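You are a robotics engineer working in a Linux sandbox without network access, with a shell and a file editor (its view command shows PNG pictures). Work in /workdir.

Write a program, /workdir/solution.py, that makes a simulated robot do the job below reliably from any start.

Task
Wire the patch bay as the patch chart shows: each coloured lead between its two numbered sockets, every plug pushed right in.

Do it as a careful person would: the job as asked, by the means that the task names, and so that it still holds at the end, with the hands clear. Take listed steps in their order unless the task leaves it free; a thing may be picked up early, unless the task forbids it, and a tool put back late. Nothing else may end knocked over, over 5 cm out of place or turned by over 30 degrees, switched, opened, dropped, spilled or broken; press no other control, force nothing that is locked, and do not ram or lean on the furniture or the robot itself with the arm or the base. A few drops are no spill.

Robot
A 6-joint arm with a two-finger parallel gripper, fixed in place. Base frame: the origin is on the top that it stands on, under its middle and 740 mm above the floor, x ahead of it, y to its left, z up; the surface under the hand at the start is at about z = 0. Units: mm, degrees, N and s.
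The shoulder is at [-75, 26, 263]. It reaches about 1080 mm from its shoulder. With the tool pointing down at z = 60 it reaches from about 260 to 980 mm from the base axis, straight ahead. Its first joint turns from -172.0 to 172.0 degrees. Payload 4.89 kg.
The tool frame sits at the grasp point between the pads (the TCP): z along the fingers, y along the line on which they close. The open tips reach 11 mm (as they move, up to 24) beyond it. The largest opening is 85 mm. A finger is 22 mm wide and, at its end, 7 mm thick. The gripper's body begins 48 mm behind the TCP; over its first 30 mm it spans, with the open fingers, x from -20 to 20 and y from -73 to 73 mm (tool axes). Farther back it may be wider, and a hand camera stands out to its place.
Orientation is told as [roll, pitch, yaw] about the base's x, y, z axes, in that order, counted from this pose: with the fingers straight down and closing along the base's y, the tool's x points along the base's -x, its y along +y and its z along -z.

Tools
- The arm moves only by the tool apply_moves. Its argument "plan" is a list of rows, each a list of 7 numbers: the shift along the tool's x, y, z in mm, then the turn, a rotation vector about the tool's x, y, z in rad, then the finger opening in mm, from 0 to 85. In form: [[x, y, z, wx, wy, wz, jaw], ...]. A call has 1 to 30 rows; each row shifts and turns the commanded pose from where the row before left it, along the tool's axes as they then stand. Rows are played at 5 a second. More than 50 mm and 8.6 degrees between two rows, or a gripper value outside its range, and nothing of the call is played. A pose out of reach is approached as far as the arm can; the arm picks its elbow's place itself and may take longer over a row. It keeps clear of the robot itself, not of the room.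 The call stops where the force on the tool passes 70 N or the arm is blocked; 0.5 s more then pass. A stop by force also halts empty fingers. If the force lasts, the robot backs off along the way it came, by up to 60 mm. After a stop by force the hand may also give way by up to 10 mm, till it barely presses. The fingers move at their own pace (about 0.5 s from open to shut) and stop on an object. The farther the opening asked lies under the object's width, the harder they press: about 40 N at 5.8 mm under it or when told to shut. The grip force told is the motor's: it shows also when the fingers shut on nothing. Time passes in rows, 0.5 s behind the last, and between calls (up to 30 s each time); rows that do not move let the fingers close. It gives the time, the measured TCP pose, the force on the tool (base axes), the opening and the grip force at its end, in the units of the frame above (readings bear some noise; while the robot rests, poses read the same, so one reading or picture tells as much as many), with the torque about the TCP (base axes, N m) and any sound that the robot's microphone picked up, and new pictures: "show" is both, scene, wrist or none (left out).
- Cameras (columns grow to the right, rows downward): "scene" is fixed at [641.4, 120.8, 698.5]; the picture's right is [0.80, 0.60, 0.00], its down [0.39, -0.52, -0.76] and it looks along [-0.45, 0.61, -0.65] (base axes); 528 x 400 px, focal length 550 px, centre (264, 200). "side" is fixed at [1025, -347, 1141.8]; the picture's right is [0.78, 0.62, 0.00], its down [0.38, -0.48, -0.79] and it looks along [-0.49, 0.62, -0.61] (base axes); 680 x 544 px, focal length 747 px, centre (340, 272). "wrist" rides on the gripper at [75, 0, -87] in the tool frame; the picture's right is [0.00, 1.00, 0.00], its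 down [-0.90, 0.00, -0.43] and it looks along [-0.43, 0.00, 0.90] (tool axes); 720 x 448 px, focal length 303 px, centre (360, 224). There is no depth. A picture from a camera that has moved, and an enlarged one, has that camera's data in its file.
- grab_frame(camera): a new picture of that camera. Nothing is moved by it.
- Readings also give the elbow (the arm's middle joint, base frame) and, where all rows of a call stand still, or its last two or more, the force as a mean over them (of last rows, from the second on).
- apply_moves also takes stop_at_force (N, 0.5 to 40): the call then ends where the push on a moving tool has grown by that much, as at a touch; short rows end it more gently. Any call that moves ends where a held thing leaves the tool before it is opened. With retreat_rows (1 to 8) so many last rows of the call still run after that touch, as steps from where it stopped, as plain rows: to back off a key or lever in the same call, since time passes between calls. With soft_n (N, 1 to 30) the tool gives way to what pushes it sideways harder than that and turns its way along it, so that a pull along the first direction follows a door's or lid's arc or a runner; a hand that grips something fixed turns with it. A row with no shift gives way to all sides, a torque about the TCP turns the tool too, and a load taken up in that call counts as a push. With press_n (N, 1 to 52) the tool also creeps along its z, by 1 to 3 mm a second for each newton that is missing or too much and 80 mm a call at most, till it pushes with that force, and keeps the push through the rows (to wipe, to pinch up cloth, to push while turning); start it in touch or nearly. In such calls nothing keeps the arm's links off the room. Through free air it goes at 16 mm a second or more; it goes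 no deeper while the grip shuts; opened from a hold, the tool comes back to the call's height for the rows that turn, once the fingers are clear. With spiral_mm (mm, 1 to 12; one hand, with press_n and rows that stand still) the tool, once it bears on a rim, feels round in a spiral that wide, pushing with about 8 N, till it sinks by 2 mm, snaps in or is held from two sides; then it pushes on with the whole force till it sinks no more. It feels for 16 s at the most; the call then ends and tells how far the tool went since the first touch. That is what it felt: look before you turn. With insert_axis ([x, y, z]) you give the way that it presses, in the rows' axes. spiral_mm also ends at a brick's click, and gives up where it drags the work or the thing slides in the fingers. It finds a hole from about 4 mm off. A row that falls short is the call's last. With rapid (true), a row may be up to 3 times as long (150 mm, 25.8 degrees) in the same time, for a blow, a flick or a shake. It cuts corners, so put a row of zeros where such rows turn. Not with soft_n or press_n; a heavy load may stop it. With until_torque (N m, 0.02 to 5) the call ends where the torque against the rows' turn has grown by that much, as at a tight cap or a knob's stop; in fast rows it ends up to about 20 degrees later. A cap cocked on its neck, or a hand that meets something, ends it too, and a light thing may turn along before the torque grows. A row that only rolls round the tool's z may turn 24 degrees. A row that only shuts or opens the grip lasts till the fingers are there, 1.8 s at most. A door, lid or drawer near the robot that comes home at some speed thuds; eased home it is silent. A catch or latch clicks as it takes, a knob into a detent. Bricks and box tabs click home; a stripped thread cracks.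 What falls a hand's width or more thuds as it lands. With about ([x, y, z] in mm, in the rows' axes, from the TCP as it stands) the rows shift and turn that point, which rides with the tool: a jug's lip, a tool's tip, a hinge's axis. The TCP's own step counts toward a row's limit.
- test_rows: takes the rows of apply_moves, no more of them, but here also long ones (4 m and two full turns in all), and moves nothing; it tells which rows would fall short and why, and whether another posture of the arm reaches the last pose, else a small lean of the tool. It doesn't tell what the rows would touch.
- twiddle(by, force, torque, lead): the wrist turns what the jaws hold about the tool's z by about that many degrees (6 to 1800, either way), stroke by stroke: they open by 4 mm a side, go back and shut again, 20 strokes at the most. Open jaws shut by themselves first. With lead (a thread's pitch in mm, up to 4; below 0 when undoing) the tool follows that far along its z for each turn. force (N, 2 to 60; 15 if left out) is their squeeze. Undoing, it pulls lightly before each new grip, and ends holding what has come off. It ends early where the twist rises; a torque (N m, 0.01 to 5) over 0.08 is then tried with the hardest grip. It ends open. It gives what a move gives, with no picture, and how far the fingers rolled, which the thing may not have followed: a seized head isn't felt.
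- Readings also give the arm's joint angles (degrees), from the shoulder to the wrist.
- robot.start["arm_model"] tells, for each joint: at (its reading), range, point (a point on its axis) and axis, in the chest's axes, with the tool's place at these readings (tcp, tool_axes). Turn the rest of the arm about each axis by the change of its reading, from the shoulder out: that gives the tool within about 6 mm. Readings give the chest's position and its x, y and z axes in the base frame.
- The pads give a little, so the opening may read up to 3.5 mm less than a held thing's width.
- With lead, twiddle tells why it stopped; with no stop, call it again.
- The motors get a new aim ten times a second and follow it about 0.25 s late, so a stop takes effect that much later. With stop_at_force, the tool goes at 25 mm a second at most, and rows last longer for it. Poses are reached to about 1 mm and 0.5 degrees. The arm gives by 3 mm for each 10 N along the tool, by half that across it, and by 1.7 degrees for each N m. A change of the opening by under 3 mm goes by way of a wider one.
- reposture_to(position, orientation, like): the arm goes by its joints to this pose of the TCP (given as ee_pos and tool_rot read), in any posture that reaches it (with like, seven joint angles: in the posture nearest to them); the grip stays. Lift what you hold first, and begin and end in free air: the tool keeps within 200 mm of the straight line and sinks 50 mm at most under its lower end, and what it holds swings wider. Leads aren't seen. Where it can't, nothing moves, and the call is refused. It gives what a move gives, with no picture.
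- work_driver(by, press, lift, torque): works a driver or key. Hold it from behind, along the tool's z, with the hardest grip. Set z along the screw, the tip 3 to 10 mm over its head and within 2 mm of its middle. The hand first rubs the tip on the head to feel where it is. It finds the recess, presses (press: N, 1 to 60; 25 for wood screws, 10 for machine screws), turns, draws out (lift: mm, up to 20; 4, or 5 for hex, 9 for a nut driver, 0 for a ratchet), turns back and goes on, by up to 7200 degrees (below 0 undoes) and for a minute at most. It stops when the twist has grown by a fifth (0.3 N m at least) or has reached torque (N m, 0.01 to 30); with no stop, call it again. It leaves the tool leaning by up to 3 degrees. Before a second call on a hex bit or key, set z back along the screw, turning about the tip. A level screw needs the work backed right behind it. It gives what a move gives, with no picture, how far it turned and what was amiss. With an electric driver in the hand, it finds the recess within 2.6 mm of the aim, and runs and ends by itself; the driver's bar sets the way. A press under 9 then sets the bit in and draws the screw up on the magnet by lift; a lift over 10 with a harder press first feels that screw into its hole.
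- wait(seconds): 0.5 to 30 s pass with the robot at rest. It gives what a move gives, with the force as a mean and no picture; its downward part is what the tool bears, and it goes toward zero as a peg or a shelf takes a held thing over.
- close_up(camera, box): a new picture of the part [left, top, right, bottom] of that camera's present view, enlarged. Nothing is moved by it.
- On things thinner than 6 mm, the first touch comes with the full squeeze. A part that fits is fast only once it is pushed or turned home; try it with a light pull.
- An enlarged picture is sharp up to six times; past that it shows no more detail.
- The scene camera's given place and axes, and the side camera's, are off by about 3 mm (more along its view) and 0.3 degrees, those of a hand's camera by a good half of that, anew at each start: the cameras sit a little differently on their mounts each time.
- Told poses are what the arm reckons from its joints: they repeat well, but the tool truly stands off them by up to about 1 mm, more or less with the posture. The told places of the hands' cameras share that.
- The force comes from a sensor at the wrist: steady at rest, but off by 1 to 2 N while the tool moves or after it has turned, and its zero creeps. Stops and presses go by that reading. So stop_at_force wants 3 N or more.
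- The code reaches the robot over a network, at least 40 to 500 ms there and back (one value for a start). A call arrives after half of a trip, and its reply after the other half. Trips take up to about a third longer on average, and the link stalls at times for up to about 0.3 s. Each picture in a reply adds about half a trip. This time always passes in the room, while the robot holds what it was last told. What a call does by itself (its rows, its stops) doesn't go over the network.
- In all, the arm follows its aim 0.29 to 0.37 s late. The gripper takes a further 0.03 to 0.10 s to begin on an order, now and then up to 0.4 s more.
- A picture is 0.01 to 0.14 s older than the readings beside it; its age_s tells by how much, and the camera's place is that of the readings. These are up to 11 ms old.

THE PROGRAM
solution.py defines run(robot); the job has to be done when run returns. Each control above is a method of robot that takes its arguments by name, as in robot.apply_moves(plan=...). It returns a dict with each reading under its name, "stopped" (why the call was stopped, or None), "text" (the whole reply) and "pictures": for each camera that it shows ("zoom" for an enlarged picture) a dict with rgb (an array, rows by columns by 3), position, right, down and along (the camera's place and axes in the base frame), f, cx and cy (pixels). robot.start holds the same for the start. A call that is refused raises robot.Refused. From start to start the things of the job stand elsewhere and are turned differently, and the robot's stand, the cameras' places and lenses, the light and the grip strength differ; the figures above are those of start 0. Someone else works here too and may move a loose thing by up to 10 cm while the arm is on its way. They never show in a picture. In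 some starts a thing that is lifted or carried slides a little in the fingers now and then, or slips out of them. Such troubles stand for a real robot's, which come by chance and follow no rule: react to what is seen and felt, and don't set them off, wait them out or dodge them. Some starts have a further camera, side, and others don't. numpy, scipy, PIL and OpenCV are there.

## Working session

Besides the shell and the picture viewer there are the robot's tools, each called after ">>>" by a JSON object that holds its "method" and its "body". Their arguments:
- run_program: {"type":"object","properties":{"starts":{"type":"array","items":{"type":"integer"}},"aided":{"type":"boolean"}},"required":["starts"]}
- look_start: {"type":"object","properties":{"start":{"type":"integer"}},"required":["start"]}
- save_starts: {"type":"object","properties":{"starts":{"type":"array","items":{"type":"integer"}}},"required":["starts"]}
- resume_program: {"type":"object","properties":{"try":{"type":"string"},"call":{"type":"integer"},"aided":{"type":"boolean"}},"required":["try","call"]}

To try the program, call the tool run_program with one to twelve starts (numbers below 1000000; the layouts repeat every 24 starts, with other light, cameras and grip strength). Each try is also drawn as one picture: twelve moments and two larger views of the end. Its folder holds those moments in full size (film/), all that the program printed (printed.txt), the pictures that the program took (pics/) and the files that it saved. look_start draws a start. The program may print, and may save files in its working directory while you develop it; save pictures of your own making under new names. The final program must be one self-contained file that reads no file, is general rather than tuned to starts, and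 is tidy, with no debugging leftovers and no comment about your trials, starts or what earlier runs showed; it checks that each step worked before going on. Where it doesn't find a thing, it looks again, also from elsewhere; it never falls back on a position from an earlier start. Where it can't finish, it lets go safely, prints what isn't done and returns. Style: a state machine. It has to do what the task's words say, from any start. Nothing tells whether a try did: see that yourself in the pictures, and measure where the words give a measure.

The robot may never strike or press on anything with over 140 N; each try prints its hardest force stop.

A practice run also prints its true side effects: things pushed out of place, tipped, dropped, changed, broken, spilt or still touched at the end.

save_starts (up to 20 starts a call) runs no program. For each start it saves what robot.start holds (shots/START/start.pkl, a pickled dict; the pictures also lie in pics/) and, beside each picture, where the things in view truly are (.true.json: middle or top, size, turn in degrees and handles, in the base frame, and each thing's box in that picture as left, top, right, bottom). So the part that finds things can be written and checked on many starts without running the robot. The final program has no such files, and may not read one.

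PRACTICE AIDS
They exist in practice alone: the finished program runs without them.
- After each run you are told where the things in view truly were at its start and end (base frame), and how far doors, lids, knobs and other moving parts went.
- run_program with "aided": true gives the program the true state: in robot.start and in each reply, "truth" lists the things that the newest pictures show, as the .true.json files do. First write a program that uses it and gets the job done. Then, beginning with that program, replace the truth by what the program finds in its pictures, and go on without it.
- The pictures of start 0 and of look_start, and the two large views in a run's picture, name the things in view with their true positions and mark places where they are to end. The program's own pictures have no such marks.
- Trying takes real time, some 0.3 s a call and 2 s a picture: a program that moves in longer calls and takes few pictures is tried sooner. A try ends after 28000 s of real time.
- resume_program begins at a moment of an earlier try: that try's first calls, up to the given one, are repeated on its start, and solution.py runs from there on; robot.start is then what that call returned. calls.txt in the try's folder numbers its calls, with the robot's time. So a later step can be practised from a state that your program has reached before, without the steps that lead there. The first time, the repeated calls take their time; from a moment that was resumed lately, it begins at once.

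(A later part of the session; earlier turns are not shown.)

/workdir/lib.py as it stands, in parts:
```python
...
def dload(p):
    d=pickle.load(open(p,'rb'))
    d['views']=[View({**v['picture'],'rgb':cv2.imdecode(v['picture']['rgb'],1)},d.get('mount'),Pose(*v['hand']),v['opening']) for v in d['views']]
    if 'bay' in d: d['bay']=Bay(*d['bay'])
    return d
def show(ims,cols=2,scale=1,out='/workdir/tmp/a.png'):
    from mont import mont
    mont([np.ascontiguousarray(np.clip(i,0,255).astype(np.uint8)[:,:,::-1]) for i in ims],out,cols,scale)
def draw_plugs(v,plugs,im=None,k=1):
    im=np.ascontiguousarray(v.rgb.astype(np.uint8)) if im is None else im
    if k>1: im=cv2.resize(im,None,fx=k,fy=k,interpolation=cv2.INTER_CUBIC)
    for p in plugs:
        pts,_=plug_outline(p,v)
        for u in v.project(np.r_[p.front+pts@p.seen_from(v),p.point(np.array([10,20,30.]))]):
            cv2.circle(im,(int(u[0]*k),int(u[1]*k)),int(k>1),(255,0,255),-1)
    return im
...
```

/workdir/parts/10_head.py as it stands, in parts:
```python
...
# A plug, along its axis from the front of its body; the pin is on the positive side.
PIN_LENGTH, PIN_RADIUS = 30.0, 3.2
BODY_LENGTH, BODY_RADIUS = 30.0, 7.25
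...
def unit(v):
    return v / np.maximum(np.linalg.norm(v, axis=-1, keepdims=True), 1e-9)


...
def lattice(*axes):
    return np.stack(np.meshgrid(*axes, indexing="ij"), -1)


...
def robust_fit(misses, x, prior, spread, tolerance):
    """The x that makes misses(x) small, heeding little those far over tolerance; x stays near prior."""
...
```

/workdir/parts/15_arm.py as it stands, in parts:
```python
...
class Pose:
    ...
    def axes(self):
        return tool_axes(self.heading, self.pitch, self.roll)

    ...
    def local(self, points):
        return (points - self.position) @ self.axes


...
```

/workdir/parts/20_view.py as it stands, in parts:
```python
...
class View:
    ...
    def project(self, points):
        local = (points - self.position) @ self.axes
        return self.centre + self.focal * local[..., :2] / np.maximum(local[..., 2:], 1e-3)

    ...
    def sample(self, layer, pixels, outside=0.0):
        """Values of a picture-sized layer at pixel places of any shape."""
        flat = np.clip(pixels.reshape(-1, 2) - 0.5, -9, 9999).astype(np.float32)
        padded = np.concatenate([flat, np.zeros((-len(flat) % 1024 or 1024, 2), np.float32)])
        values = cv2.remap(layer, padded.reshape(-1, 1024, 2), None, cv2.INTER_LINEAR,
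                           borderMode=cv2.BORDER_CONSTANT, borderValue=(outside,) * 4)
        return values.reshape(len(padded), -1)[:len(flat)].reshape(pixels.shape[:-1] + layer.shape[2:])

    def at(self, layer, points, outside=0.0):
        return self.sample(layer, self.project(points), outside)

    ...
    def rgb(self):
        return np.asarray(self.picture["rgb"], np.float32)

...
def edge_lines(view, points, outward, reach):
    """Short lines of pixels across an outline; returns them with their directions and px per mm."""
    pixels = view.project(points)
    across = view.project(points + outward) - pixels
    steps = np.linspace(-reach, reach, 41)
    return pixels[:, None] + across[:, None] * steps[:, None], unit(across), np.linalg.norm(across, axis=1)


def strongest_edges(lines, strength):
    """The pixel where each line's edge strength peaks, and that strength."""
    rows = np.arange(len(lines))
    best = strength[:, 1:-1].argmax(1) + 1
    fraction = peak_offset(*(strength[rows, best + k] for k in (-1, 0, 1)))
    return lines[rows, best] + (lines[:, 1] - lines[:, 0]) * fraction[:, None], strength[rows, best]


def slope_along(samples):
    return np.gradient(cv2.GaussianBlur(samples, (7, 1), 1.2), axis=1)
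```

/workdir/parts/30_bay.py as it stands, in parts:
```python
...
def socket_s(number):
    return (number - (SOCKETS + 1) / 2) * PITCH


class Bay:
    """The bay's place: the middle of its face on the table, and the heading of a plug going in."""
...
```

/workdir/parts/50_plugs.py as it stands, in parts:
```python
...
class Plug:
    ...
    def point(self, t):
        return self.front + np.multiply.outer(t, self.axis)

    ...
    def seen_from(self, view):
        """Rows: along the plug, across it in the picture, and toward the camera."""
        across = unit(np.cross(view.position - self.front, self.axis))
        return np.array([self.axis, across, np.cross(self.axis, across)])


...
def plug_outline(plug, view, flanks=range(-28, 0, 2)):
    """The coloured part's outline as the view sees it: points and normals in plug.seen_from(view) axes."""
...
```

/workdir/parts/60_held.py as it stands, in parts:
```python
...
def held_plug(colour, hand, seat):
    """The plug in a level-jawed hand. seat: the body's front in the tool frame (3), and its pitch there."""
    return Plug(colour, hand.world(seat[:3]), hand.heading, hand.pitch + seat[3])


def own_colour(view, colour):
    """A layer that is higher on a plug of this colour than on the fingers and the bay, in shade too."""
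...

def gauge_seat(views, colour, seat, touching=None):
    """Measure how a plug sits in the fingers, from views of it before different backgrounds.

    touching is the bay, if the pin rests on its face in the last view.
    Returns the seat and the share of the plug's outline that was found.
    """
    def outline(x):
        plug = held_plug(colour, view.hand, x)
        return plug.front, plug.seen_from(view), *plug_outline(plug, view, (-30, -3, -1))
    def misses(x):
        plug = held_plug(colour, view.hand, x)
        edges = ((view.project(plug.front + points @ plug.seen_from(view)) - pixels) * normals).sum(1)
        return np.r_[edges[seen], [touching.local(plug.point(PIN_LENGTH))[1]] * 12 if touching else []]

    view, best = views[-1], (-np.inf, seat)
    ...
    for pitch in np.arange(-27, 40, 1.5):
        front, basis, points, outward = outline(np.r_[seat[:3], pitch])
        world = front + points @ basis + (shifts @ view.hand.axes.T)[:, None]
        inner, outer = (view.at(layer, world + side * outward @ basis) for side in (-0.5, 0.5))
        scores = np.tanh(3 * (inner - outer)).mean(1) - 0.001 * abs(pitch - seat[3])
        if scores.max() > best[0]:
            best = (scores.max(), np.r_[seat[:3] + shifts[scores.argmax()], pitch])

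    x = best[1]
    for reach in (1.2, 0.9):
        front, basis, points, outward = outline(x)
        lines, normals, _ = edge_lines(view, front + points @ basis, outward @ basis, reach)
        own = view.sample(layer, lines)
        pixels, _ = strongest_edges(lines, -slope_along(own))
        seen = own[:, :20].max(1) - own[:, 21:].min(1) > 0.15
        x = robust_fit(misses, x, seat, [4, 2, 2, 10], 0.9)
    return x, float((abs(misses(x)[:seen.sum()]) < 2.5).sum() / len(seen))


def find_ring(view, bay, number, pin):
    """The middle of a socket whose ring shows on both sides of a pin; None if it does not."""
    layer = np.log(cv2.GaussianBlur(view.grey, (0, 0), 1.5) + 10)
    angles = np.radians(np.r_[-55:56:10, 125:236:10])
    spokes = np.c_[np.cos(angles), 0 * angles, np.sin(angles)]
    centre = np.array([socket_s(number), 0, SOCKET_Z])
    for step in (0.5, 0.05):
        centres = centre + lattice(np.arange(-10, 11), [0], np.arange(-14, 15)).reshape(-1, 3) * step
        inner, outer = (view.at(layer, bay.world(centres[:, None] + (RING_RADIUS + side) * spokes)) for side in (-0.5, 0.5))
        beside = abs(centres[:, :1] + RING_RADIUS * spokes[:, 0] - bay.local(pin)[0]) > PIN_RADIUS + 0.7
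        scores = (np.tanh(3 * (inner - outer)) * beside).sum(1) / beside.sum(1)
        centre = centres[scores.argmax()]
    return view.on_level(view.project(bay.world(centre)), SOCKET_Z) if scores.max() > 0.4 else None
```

```bash
cd /workdir
cat > tg.py <<'E'
from lib import *
ims=[];R={}
for f in sorted(glob.glob(sys.argv[1]+'/d*_touch.pkl')):
    d=dload(f);b=d['bay'];c=d['plug'][0];v=d['views'][-1];n=d['socket']
    ring=find_ring(v,b,n,held_plug(c,v.hand,d['seat']).point(30.))
    if ring is None: print(f,'no ring');continue
    b=Bay(*(ring-socket_s(n)*b.axes[:,0])[:2],b.heading)
    seat,q=gauge_seat(d['views'],c,d['seat']*[1,1,1,0],touching=b)
    k=(f.split('/')[1],c)
    if k not in R and c in sys.argv[2:]:
        L=np.min([own_colour(o,c) for o in d['views']],0);L=(L-L.min())/np.ptp(L)*255
        for im in (v.rgb,np.dstack([L]*3)): ims.append(draw_plugs(v,[held_plug(c,v.hand,seat)],np.ascontiguousarray(im.astype(np.uint8)),k=2)[60:760,580:860])
    R.setdefault(k,[]).append('%.1f/%.1f/%.2f'%(seat[2],seat[3],q))
for k in R: print(k,' '.join(R[k][:9]))
if ims: show(ims[:6],6,.85)
E
python3 tg.py 'runs/009_start[02]' white yellow
```

```text
('009_start0', 'white') 17.0/0.9/0.77 17.5/2.6/0.53 17.5/2.7/0.83
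('009_start0', 'red') 17.5/0.9/0.93 18.8/0.1/0.80
('009_start0', 'yellow') 18.3/1.2/0.97 17.8/1.0/0.83 17.8/2.1/0.83 17.9/1.4/0.90 17.8/2.0/0.83 18.2/0.9/0.83
('009_start0', 'orange') 23.4/0.1/0.87 23.7/-0.5/0.87 23.5/-0.6/0.87 23.6/0.2/0.77 18.7/1.4/0.90 18.6/1.2/0.90 18.7/1.1/0.90 18.5/1.4/0.90 18.0/0.5/0.83
('009_start2', 'white') 17.2/3.6/0.87 17.3/3.0/0.77 17.3/3.0/0.87 17.1/4.1/0.87 16.6/4.4/0.90 16.4/3.7/0.87 16.3/4.9/0.90 16.5/3.7/0.90 18.1/2.2/0.83
('009_start2', 'red') 18.4/-0.5/0.93 19.1/0.8/0.90
('009_start2', 'blue') 19.3/-1.8/0.97 18.5/0.3/0.83
('009_start2', 'yellow') 18.0/0.1/0.87 18.7/0.6/0.80 18.7/-0.2/0.77 18.6/0.2/0.77 18.5/0.3/0.77 17.8/1.6/0.73 17.8/1.1/0.80 18.5/0.5/0.80 18.7/0.1/0.77
('009_start2', 'green') 19.3/-2.1/0.87
('009_start2', 'orange') 18.2/0.7/0.77 18.1/1.0/0.77 18.0/3.9/0.83 18.1/1.2/0.83 18.6/-2.2/0.83
```

View /workdir/tmp/a.png

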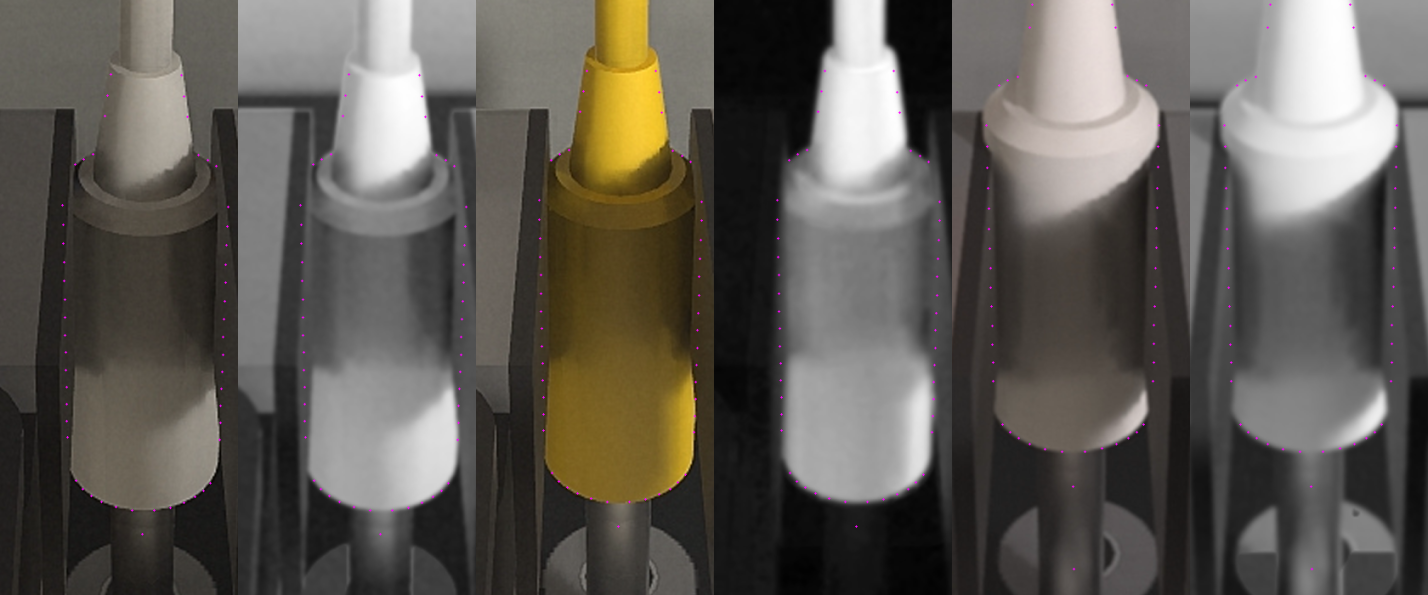

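```bash
cd /workdir && grep -A22 "errand ('y(13,53" runs/009_start0/log.txt | grep -E "gauge|touch \[" ; python3 - <<'E'
s=open('parts/60_held.py').read()
s=s.replace('''        edges = ((view.project(plug.front + points @ plug.seen_from(view)) - pixels) * normals).sum(1)
''','''        edges = ((view.project(plug.front + points @ plug.seen_from(view)) - pixels) * normals).sum(1)
        edges += np.where(points[:, 0] > -BODY_LENGTH / 2, x[4], x[5])
''')
s=s.replace("    x = best[1]\n","    # Two more unknowns: the pixels by which blur swells the plug's front and its rear.\n    x = np.r_[best[1], 0, 0]\n")
s=s.replace("robust_fit(misses, x, seat, [4, 2, 2, 10], 0.9)","robust_fit(misses, x, np.r_[seat, 0, 0], [2, 2, 1, 10, 2, 2], 0.9)").replace("    return x, float(","    return x[:4], float(")
open('parts/60_held.py','w').write(s)
E
python3 tg.py 'runs/009_start[023]'
```

```text
  gauge [-17.5   0.   17.9   0. ] [-15.9  -0.2  16.5  -3. ] 0.8
  touch [-41.8   2.2  40.9] [0.2 0.2 0. ]
  gauge2 [-17.6  -0.1  17.8   1. ] 0.83
  gauge [-15.9  -0.2  16.5  -3. ] [-15.8  -0.4  16.3  -3.9] 0.9
  touch [-41.8   2.1  40.7] [ 0.  -0.3  0. ]
('009_start0', 'white') 17.1/-0.4/0.87 17.0/4.7/0.50 18.0/0.3/0.80
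('009_start0', 'red') 17.3/0.1/0.90 18.2/1.8/1.00
('009_start0', 'yellow') 18.3/-0.3/0.97 17.4/0.9/1.00 17.4/2.3/1.00 17.4/1.7/1.00 17.4/2.1/1.00 17.4/2.2/1.00
('009_start0', 'orange') 23.1/0.0/0.93 23.0/0.6/0.90 22.8/-0.4/0.90 22.9/-0.8/0.87 18.2/1.9/1.00 18.1/1.8/1.00 18.2/1.7/1.00 17.9/2.3/1.00 17.6/0.6/1.00
('009_start2', 'white') 16.8/3.7/0.93 16.9/4.6/0.87 17.0/3.9/0.93 16.8/4.3/0.90 16.5/3.8/0.93 16.3/3.0/0.97 16.1/5.4/0.90 16.2/3.8/0.93 18.4/-0.8/0.83
('009_start2', 'red') 18.2/-1.1/0.90 18.9/1.0/0.97
('009_start2', 'blue') 19.0/-2.6/0.90 18.0/1.6/1.00
('009_start2', 'yellow') 18.0/-2.1/0.93 18.0/2.2/1.00 18.0/1.4/1.00 17.9/1.8/1.00 17.8/1.5/1.00 17.0/4.6/1.00 17.0/3.3/1.00 17.7/2.4/1.00 17.9/2.3/1.00
('009_start2', 'green') 18.7/-1.0/0.93
('009_start2', 'orange') 17.5/1.7/1.00 17.4/2.5/1.00 17.3/4.9/1.00 17.3/3.7/1.00 18.2/-2.3/1.00
('009_start3', 'red') 18.0/-1.1/0.93 16.9/1.3/1.00
('009_start3', 'yellow') 17.5/-0.6/0.90 17.8/0.1/1.00 17.9/-0.0/1.00 17.9/0.2/1.00 17.9/0.1/1.00 22.6/-2.2/0.90
('009_start3', 'white') 17.5/1.8/0.90 17.7/0.2/0.93 16.8/5.5/0.93
```

```bash
cd /workdir && cat > t2.py <<'E'
from lib import *
ims=[]
for r in ('0','2','3'):
  for k in (0,7):
    f=sorted(glob.glob(f'runs/009_start{r}/d*_touch.pkl'))[k];n=int(f.split('/d')[1][:3])
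    h=dload(f.replace('%03d_touch'%n,'%03d_held'%(n-1)));d=dload(f)
    ims+=[v.rgb[220:,280:440]*1.4 for v in h['views']+d['views'][1:]]
show(ims,9,1)
E
python3 t2.py
```

```text
(no output)
```

View /workdir/tmp/a.png

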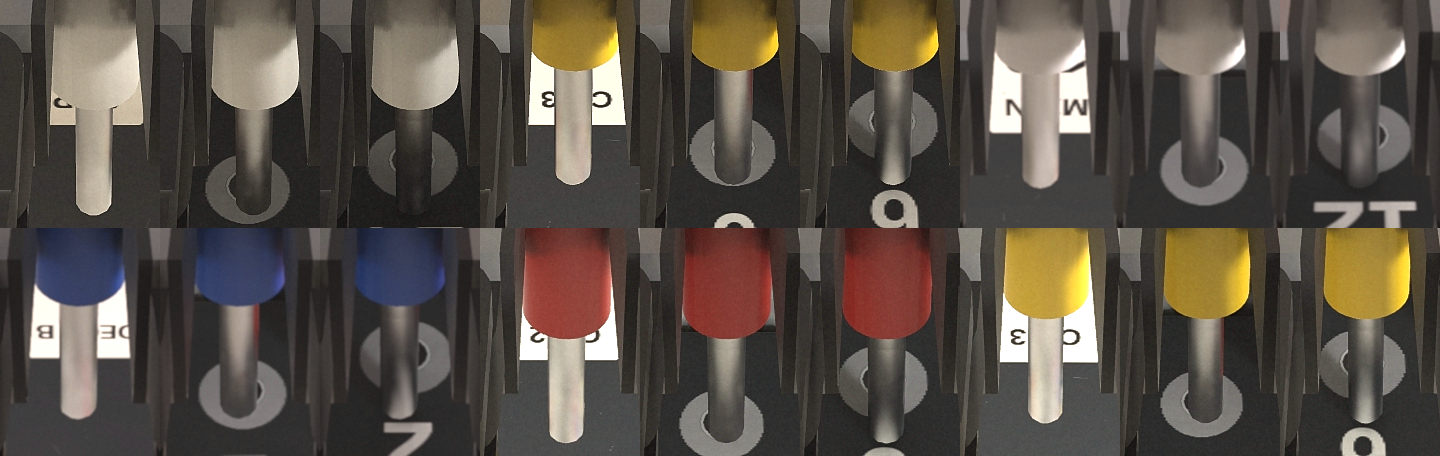

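```bash
cd /workdir && python3 - <<'E'
s=open('parts/60_held.py').read()
a=s.index("def gauge_seat"); b=s.index("def find_ring")
s=s[:a]+'''def held_outline(plug, view):
    """Like plug_outline, without what the pads cover and with the pin."""
    points, outward = plug_outline(plug, view, (-3, -1))
    pin = [(t, side * PIN_RADIUS, 0, 0, side, 0) for side in (-1, 1) for t in (21, 24, 27)]
    pin += [(PIN_RIM, y, np.sqrt(PIN_RADIUS ** 2 - y * y), *unit(np.array([1, 0.35 * y, 1]))) for y in np.linspace(-2, 2, 9)]
    return np.hsplit(np.concatenate([np.c_[points, outward], pin]), 2)


def gauge_seat(over_top, view, colour, seat, touching=None):
    """Measure how a plug sits in the fingers. Returns the seat and the share of its outline that was found.

    The pin stands out in the view over the bay's dark top, the body in the one before its face.
    touching is the bay, if the pin rests on its face in the latter.
    """
    def outline(x):
        plug = held_plug(colour, view.hand, x)
        return plug.front, plug.seen_from(view), *held_outline(plug, view)

    def misses(x):
        plug = held_plug(colour, view.hand, x)
        edges = ((view.project(plug.front + points @ plug.seen_from(view)) - pixels) * normals).sum(1) + x[4]
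        return np.r_[edges[seen], [touching.local(plug.point(PIN_LENGTH))[1]] * 12 if touching else []]

    body, pin = np.minimum(own_colour(over_top, colour), own_colour(view, colour)), own_colour(over_top, "white")
    ray = unit(seat[:3] - view.hand.local(view.position))
    shifts = lattice(np.arange(-11, 11, 0.5), np.arange(-2, 2.1, 0.5), [-4, 0, 4]).reshape(-1, 3)
    shifts = shifts @ np.array([np.cross(ray, [0, 1, 0]), [0, 1, 0], ray])
    best = (-np.inf, seat)
    for pitch in np.arange(-27, 40, 1.0):
        front, basis, points, outward = outline(np.r_[seat[:3], pitch])
        world = front + points @ basis + (shifts @ view.hand.axes.T)[:, None]
        scores = -0.002 * abs(pitch - seat[3])
        for layer, part in ((body, points[:, 0] <= 0), (pin, points[:, 0] > 0)):
            inner, outer = (view.at(layer, world[:, part] + side * outward[part] @ basis) for side in (-0.5, 0.5))
            scores = scores + np.tanh(3 * (inner - outer)).mean(1)
        if scores.max() > best[0]:
            best = (scores.max(), np.r_[seat[:3] + shifts[scores.argmax()], pitch])

    x = np.r_[best[1], 0.0]  # the fifth unknown: by how many pixels blur swells the outline
    for reach in (1.2, 0.9):
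        front, basis, points, outward = outline(x)
        lines, normals, _ = edge_lines(view, front + points @ basis, outward @ basis, reach)
        own = np.where(points[:, :1] > 0, view.sample(pin, lines), view.sample(body, lines))
        pixels, _ = strongest_edges(lines, -slope_along(own))
        seen = own[:, :20].max(1) - own[:, 21:].min(1) > 0.15
        x = robust_fit(misses, x, np.r_[seat, 0], [2, 2, 1, 10, 2], 0.9)
    return x[:4], float((abs(misses(x)[:seen.sum()]) < 2.5).sum() / len(seen))


'''+s[b:]
open('parts/60_held.py','w').write(s)
E
sed -i 's/^PIN_LENGTH, PIN_RADIUS = 30.0, 3.2/PIN_LENGTH, PIN_RIM, PIN_RADIUS = 30.0, 29.0, 3.2/' parts/10_head.py
sed -i "s/gauge_seat(d\['views'\],c,d\['seat'\]\*\[1,1,1,0\],touching=b)/gauge_seat(*d['views'],c,d['seat']*[1,1,1,0],touching=b);s1,_=gauge_seat(*d['views'],c,d['seat']*[1,1,1,0])/; s/'%.1f\/%.1f\/%.2f'%(seat\[2\],seat\[3\],q)/'%.1f,%.1f(%.1f)%.0f'%(seat[2],seat[3],s1[3],q*100)/" tg.py; python3 tg.py 'runs/009_start[023]'
```

```text
('009_start0', 'white') 17.2,-0.9(-1.1)86 17.9,-0.1(-0.5)72 17.5,4.0(4.0)81
('009_start0', 'red') 17.3,3.4(3.5)88 18.7,-0.6(-1.0)86
('009_start0', 'yellow') 18.3,-0.3(-0.6)95 17.8,0.1(-0.4)88 17.8,0.3(-0.3)91 17.8,0.2(-0.3)91 17.8,0.2(-0.4)91 18.2,-0.4(-0.7)81
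('009_start0', 'orange') 23.3,-0.5(-1.0)95 23.3,-0.5(-1.1)95 23.0,-0.6(-1.2)95 23.1,-0.5(-1.3)93 18.7,-0.3(-0.8)93 18.6,-0.3(-0.9)93 18.6,-0.4(-0.9)93 18.4,-0.3(-0.8)93 18.1,-0.8(-1.2)88
('009_start2', 'white') 17.8,-1.0(-1.6)86 17.6,-1.0(-1.6)84 17.9,-1.0(-1.6)86 17.6,-0.9(-1.5)86 17.4,-0.4(-1.0)88 16.9,-0.5(-1.1)86 16.9,-0.3(-1.0)88 17.0,-0.5(-1.0)88 18.0,3.9(3.7)84
('009_start2', 'red') 18.1,4.2(4.4)93 19.2,0.6(0.4)86
('009_start2', 'blue') 19.2,-0.5(-0.5)98 18.3,0.2(-0.1)86
('009_start2', 'yellow') 18.0,-0.0(-0.1)93 18.9,-0.2(-0.6)74 18.6,-0.3(-0.8)84 18.6,-0.2(-0.8)79 18.5,-0.2(-0.9)86 17.8,0.6(0.1)86 17.8,0.5(-0.0)86 18.5,0.1(-0.4)86 18.6,-0.0(-0.4)84
('009_start2', 'green') 19.2,-0.5(-0.6)86
('009_start2', 'orange') 18.1,-0.2(-0.6)84 18.1,-0.2(-0.7)81 18.0,-0.4(-1.0)84 18.0,-0.5(-1.0)84 18.6,-2.8(-3.0)81
('009_start3', 'red') 17.6,4.1(4.3)88 17.5,-0.2(-0.3)93
('009_start3', 'yellow') 17.3,3.1(3.4)88 18.1,-0.6(-1.0)95 18.1,-0.5(-1.1)91 18.2,-0.5(-1.1)88 18.1,-0.6(-1.1)93 22.5,-0.2(-0.4)88
('009_start3', 'white') 17.5,2.1(1.8)84 17.5,2.0(1.7)84 17.6,-0.8(-1.3)86
```

```bash
cd /workdir && ls && cat build.sh && wc -l parts/* 2>/dev/null
```

```text
base.py
build.sh
cal.py
dev.py
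devhook.py
exp1.py
lg.py
lib.py
mont.py
parts
pics
runs
shots
solution.py
start0
t.py
t2.py
t3.py
t_bay.py
t_strip.py
tg.py
tmp
#!/bin/bash
cd /workdir
if [ "$1" = dev ]; then cat parts/*.py devhook.py > solution.py; else cat parts/*.py | grep -v '#DEV' > solution.py; fi
python3 -c "import ast;ast.parse(open('solution.py').read());import solution" && wc -l solution.py
   98 parts/10_head.py
  146 parts/15_arm.py
  104 parts/20_view.py
  129 parts/30_bay.py
   74 parts/40_chart.py
  206 parts/50_plugs.py
   80 parts/60_held.py
  170 parts/70_plan.py
  356 parts/80_job.py
 1363 total
```

```bash
cd /workdir && cat parts/10_head.py parts/15_arm.py parts/20_view.py
```

```text
"""Wire a patch bay as its chart shows.

The program is a state machine (class Job). It finds the bay, calibrates the hand camera
on it, reads the chart, and then moves one plug at a time: survey, look closely, grip,
carry, gauge, insert. What to do next is always decided from a fresh survey.
Units are mm, degrees and N, in the base frame unless a name says otherwise.
"""
import itertools
from collections import Counter
from dataclasses import dataclass, replace
from functools import cached_property, lru_cache

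import cv2
import numpy as np
from scipy.spatial.distance import cdist
from scipy.spatial.transform import Rotation

COLOURS = ("red", "orange", "yellow", "green", "blue", "white")
HUES = {"red": (-25, 10), "orange": (12, 34), "yellow": (36, 66), "green": (85, 165), "blue": (195, 250)}

# The bay, in its own frame: s along the sockets, d out of the face, z up from the table.
SOCKETS, PITCH, SOCKET_Z = 14, 28.0, 30.0
RING_RADIUS, HOLE_RADIUS = 8.5, 3.75
BAY_HALF_LENGTH, BAY_DEPTH, BAY_TOP = 216.0, 100.0, 62.0
LABEL_HALF_WIDTH, LABEL_BACK, LABEL_FRONT = 13.0, -37.8, -3.8
BAND_MARGIN = 0.15  # on the chart: the dark band beyond its outer cells, in cell widths

# A plug, along its axis from the front of its body; the pin is on the positive side.
PIN_LENGTH, PIN_RIM, PIN_RADIUS = 30.0, 29.0, 3.2
BODY_LENGTH, BODY_RADIUS = 30.0, 7.25
SHOULDER_END, BOOT_END = -31.5, -42.0
CABLE_LENGTH, CABLE_RADIUS = 285.0, 2.0

# Heights of the TCP: clear of the bay, for a survey, and with a whole lead hanging free.
CARRY_Z, SURVEY_Z, HANG_Z = 105.0, 250.0, 380.0
WORK_HALF_LENGTH = 255.0  # leads are set down no farther than this from the bay's middle
STANDOFF = 45.0  # from the face to the body of a plug that is not yet going in
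LANDING_BEHIND = 110.0  # a hanging plug comes to lie this far behind the held one
TOUCH_HEIGHT = 11.0  # the pin feels for the face this far above its socket
RELEASE_OPENING = 18.5  # the fingers still fit between two neighbouring plugs
HELD_BOX = [240, 215, 480, 375]  # the part of the hand camera's view that shows a held plug
BURIED = 5.0  # planning cost above which a lead is laid aside rather than covered

UP = np.array([0.0, 0.0, 1.0])


class GiveUp(Exception):
    """The job cannot go on; the message says why."""


# ---------------------------------------------------------------- geometry

def unit(v):
    return v / np.maximum(np.linalg.norm(v, axis=-1, keepdims=True), 1e-9)


def wrap(angle):
    return (angle + 180.0) % 360.0 - 180.0


def direction(heading, pitch=0.0):
    h, p = np.radians(heading), np.radians(pitch)
    return np.array([np.cos(h) * np.cos(p), np.sin(h) * np.cos(p), np.sin(p)])


def heading_of(v):
    return float(np.degrees(np.arctan2(v[1], v[0])))


def tool_axes(heading, pitch=0.0, roll=0.0):
    """Tool axes (columns) with the fingers down and the tool's -x along direction(heading, pitch)."""
    turn = Rotation.from_euler("xyz", [roll, -pitch, heading], degrees=True)
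    return turn.as_matrix() @ np.diag([-1.0, 1.0, -1.0])


def lattice(*axes):
    return np.stack(np.meshgrid(*axes, indexing="ij"), -1)


def peak_offset(before, at, after):
    """Place of a parabola's peak through three samples, from the middle one."""
    return np.clip((before - after) / np.minimum(2 * (before - 2 * at + after), -1e-9), -0.5, 0.5)


def robust_fit(misses, x, prior, spread, tolerance):
    """The x that makes misses(x) small, heeding little those far over tolerance; x stays near prior."""
    stiffness = 1 / np.asarray(spread, float) ** 2
    for _ in range(2):
        miss = misses(x)
        slopes = np.stack([(misses(x + nudge) - miss) / 1e-3 for nudge in 1e-3 * np.eye(len(x))], 1)
        step = np.zeros(len(x))
        for leniency in (8, 4, 2, 1, 1, 1):
            weighted = slopes.T / (1 + ((miss + slopes @ step) / (leniency * tolerance)) ** 2)
            step = -np.linalg.solve(weighted @ slopes + np.diag(stiffness), weighted @ miss + stiffness * (x - prior))
        x = x + step
    return x


# ---------------------------------------------------------------- the arm

@dataclass
class Pose:
    position: np.ndarray
    heading: float
    pitch: float = 0.0
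    roll: float = 0.0

    @cached_property
    def axes(self):
        return tool_axes(self.heading, self.pitch, self.roll)

    def moved(self, shift):
        return Pose(self.position + shift, self.heading, self.pitch, self.roll)

    def at_height(self, z):
        return self.moved(UP * (z - self.position[2]))

    def world(self, points):
        return self.position + points @ self.axes.T

    def local(self, points):
        return (points - self.position) @ self.axes


def tip_depth(opening):
    """How far the fingertips reach beyond the TCP."""
    return float(np.sqrt(57.15 ** 2 - (opening / 2 - 5) ** 2) - 33.15)


def hand_blocks(opening):
    """The gripper as convex blocks of eight corners each, in the tool frame."""
    tip, pad = tip_depth(opening), opening / 2
    # Each block runs between two sections: (z, half width in x, inner y, outer y).
    sections = [((tip, 11, pad, pad + 7.5), (tip - 38, 11, pad, pad + 7.5)),
                ((tip - 6.5, 8, pad, pad + 12.5), (tip - 39, 8, pad, pad + 14)),
                ((tip - 39, 13.5, pad, pad + 15), (tip - 46, 13.5, pad, pad + 31)),
                ((tip - 42, 20, pad, pad + 14), (-82, 20, 5, 22)),
                ((tip - 46, 13.5, pad, pad + 31), (-86, 13.5, 5, 73)),
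                ((-48, 20, 0, 38), (-78, 20, 0, 38)),
                ((-78, 38, 0, 42), (-200, 42, 0, 42))]
    return [np.array([[[(x, side * y, z) for y in (inner, outer)] for x in (-half, half)]
                      for z, half, inner, outer in block], float)
            for block in sections for side in (-1, 1)]


def hand_points(opening):
    """Points all over the gripper, in the tool frame."""
    shares = [np.c_[1 - part, part] for part in (np.linspace(0, 1, count) for count in (8, 3, 3))]
    return np.concatenate([np.einsum("ai,bj,ck,ijkx->abcx", *shares, block).reshape(-1, 3) for block in hand_blocks(opening)])


class Arm:
    """Moves to absolute poses, keeping track of the pose that the robot was last told."""

    def __init__(self, robot):
        self.robot = robot
        self.note(robot.start)
        self.aim = self.pose
        self.jaw = min(85.0, self.width)
        model = robot.start["arm_model"]
        self.column = np.add(model["point"][0], robot.start["chest position"]) * [1, 1, 0]
        self.side_offset = float(np.subtract(model["tcp"], model["point"][0]) @ model["axis"][1])

    def note(self, reply):
        roll, pitch, yaw = reply["tool_rot"]
        self.pose = Pose(np.array(reply["ee_pos"], float), yaw, -pitch, roll)
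        self.force = np.array(reply.get("mean force", reply["contact_force"]), float)
        self.width = float(reply["width"])
        self.wrist = float(reply["joint angles"][-1])
        self.stopped = reply["stopped"]
        self.heard = str(reply.get("heard", ""))

    def outward(self, position):
        """Level vector from the first joint's axis to a position."""
        return (position - self.column) * [1, 1, 0]

    def wrist_angle(self, pose):
        """The last joint's angle at a pose with the fingers about straight down."""
        def swing(position):
            out = self.outward(position)
            return heading_of(out) - np.degrees(np.arcsin(np.clip(self.side_offset / np.linalg.norm(out), -1, 1)))

        return wrap(self.wrist + swing(pose.position) - swing(self.pose.position) - pose.heading + self.pose.heading)

    def rows(self, poses, step, turn_step):
        """Rows through the poses, each turn going the way round that the last joint allows."""
        rows, last = [], self.aim
        for goal in poses:
            start = last
            short_way = wrap(goal.heading - start.heading)
            wrist_way = self.wrist_angle(start) - self.wrist_angle(goal)
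            turn = np.array([short_way + 360 * round((wrist_way - short_way) / 360),
                             goal.pitch - start.pitch, goal.roll - start.roll])
            shift = goal.position - start.position
            count = int(max(np.linalg.norm(shift) / step, abs(turn).sum() / turn_step)) + 1
            for part in np.arange(1, count + 1) / count:
                here = Pose(start.position + part * shift, *(np.array([start.heading, start.pitch, start.roll]) + part * turn))
                spin = Rotation.from_matrix(last.axes.T @ here.axes).as_rotvec()
                rows.append([float(v) for v in (*last.local(here.position), *spin, self.jaw)])
                last = here
        return rows

    def can_reach(self, pose):
        """Whether the arm reaches a pose with a little to spare."""
        out = self.outward(pose.position)
        if 340 < np.linalg.norm(out) < 780 and abs(pose.pitch) < 20:
            return True
        beyond = pose.moved(4 * unit(out) * np.sign(np.linalg.norm(out) - 550))
        return "would fall short" not in self.robot.test_rows(plan=self.rows([beyond], 400.0, 90.0))

    def within_reach(self, pose):
        """The pose, drawn toward the middle of the arm's range as far as it needs."""
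        out = self.outward(pose.position)
        inward = unit(out) * np.sign(550 - np.linalg.norm(out))
        for _ in range(12):
            if self.can_reach(pose.moved(-8 * inward)):
                break
            pose = pose.moved(25 * inward)
        return pose

    def move(self, *poses, step=45.0, jaw=None, rest=0, touch=None):
        """Go through the poses, then stand for rest rows. Returns False if something stopped it."""
        if jaw is not None:
            self.jaw = float(jaw)
        rows = self.rows(poses, step, 8.3) + [[0.0] * 6 + [self.jaw]] * rest
        options = {} if touch is None else {"stop_at_force": touch}
        for chunk in np.array_split(np.array(rows), (len(rows) + 29) // 30):
            self.note(self.robot.apply_moves(plan=chunk.tolist(), **options))
            if self.stopped:
                self.aim = self.pose
                return False
        self.aim = poses[-1] if poses else self.aim
        return True

    def travel(self, *poses, **options):
        """A move that ends in free air, where the measured pose shows what the robot was told."""
        arrived = self.move(*poses, **options)
        self.aim = self.pose
        return arrived

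    def grip(self, opening):
        self.move(jaw=opening, rest=1)


# ---------------------------------------------------------------- pictures

def ramp(x, low, high):
    return np.clip((x - low) / (high - low), 0.0, 1.0)


def colour_shares(rgb):
    """How well each white-balanced pixel matches each chromatic lead colour, from 0 to 1."""
    hue, saturation, value = cv2.split(cv2.cvtColor(rgb.astype(np.float32), cv2.COLOR_RGB2HSV))
    hue = np.where(hue > 300, hue - 360, hue)
    vivid = ramp(saturation, 0.25, 0.55) * ramp(saturation * value, 8, 22)
    return {name: vivid * ramp(hue, low - 3, low + 1) * ramp(-hue, -high - 3, -high + 1)
            for name, (low, high) in HUES.items()}


class View:
    """A picture with its camera. mount corrects the camera: shift (3), turn (3), focal length in %."""

    def __init__(self, picture, mount=None, hand=None, opening=85.0):
        self.picture, self.hand, self.opening = picture, hand, opening
        self.height, self.width = picture["rgb"].shape[:2]
        self.centre = np.array([picture["cx"], picture["cy"]], float)
        self.remount(np.zeros(7) if mount is None else mount)

    def remount(self, mount):
        told = np.array([self.picture[k] for k in ("right", "down", "along")], float).T
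        self.position = np.asarray(self.picture["position"], float) + told @ mount[:3]
        self.axes = told @ Rotation.from_rotvec(mount[3:6], degrees=True).as_matrix()
        self.focal = self.picture["f"] * (1 + mount[6] / 100)

    def project(self, points):
        local = (points - self.position) @ self.axes
        return self.centre + self.focal * local[..., :2] / np.maximum(local[..., 2:], 1e-3)

    def rays(self, pixels):
        local = (np.asarray(pixels, float) - self.centre) / self.focal
        return unit(np.concatenate([local, np.ones_like(local[..., :1])], -1) @ self.axes.T)

    def on_level(self, pixels, z):
        rays = self.rays(pixels)
        return self.position + rays * (z - self.position[2]) / np.minimum(rays[..., 2:], -1e-3)

    def sample(self, layer, pixels, outside=0.0):
        """Values of a picture-sized layer at pixel places of any shape."""
        flat = np.clip(pixels.reshape(-1, 2) - 0.5, -9, 9999).astype(np.float32)
        padded = np.concatenate([flat, np.zeros((-len(flat) % 1024 or 1024, 2), np.float32)])
        values = cv2.remap(layer, padded.reshape(-1, 1024, 2), None, cv2.INTER_LINEAR,
                           borderMode=cv2.BORDER_CONSTANT, borderValue=(outside,) * 4)
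        return values.reshape(len(padded), -1)[:len(flat)].reshape(pixels.shape[:-1] + layer.shape[2:])

    def at(self, layer, points, outside=0.0):
        return self.sample(layer, self.project(points), outside)

    @cached_property
    def rgb(self):
        return np.asarray(self.picture["rgb"], np.float32)

    @cached_property
    def grey(self):
        return self.rgb.mean(2)

    @cached_property
    def balanced(self):
        """The picture with its colour cast taken out, judged by the dull pixels."""
        dull = (np.ptp(self.rgb, axis=2) < 0.35 * self.rgb.max(2)) & (self.grey >= np.median(self.grey))
        cast = np.median(self.rgb[dull] / (self.grey[dull, None] + 1e-3), axis=0) if dull.any() else 1.0
        return cv2.GaussianBlur(self.rgb, (0, 0), 0.6) / np.float32(cast)

    @cached_property
    def clear(self):
        """1 where the gripper does not hide the scene."""
        blocks = hand_blocks(self.opening)[:-2] if self.hand else []
        hidden = self.silhouette(*(self.hand.world(block) for block in blocks))
        return cv2.erode((~hidden).astype(np.float32), np.ones((5, 5), np.uint8))

    def silhouette(self, *solids):
        """Mask of the pixels covered by convex solids, each given by its corners."""
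        mask = np.zeros((self.height, self.width), np.uint8)
        for corners in solids:
            pixels = np.clip(self.project(corners.reshape(-1, 3)), -3e4, 3e4)
            cv2.fillConvexPoly(mask, cv2.convexHull(pixels.astype(np.int32)), 1)
        return mask > 0


def edge_lines(view, points, outward, reach):
    """Short lines of pixels across an outline; returns them with their directions and px per mm."""
    pixels = view.project(points)
    across = view.project(points + outward) - pixels
    steps = np.linspace(-reach, reach, 41)
    return pixels[:, None] + across[:, None] * steps[:, None], unit(across), np.linalg.norm(across, axis=1)


def strongest_edges(lines, strength):
    """The pixel where each line's edge strength peaks, and that strength."""
    rows = np.arange(len(lines))
    best = strength[:, 1:-1].argmax(1) + 1
    fraction = peak_offset(*(strength[rows, best + k] for k in (-1, 0, 1)))
    return lines[rows, best] + (lines[:, 1] - lines[:, 0]) * fraction[:, None], strength[rows, best]


def slope_along(samples):
    return np.gradient(cv2.GaussianBlur(samples, (7, 1), 1.2), axis=1)
```

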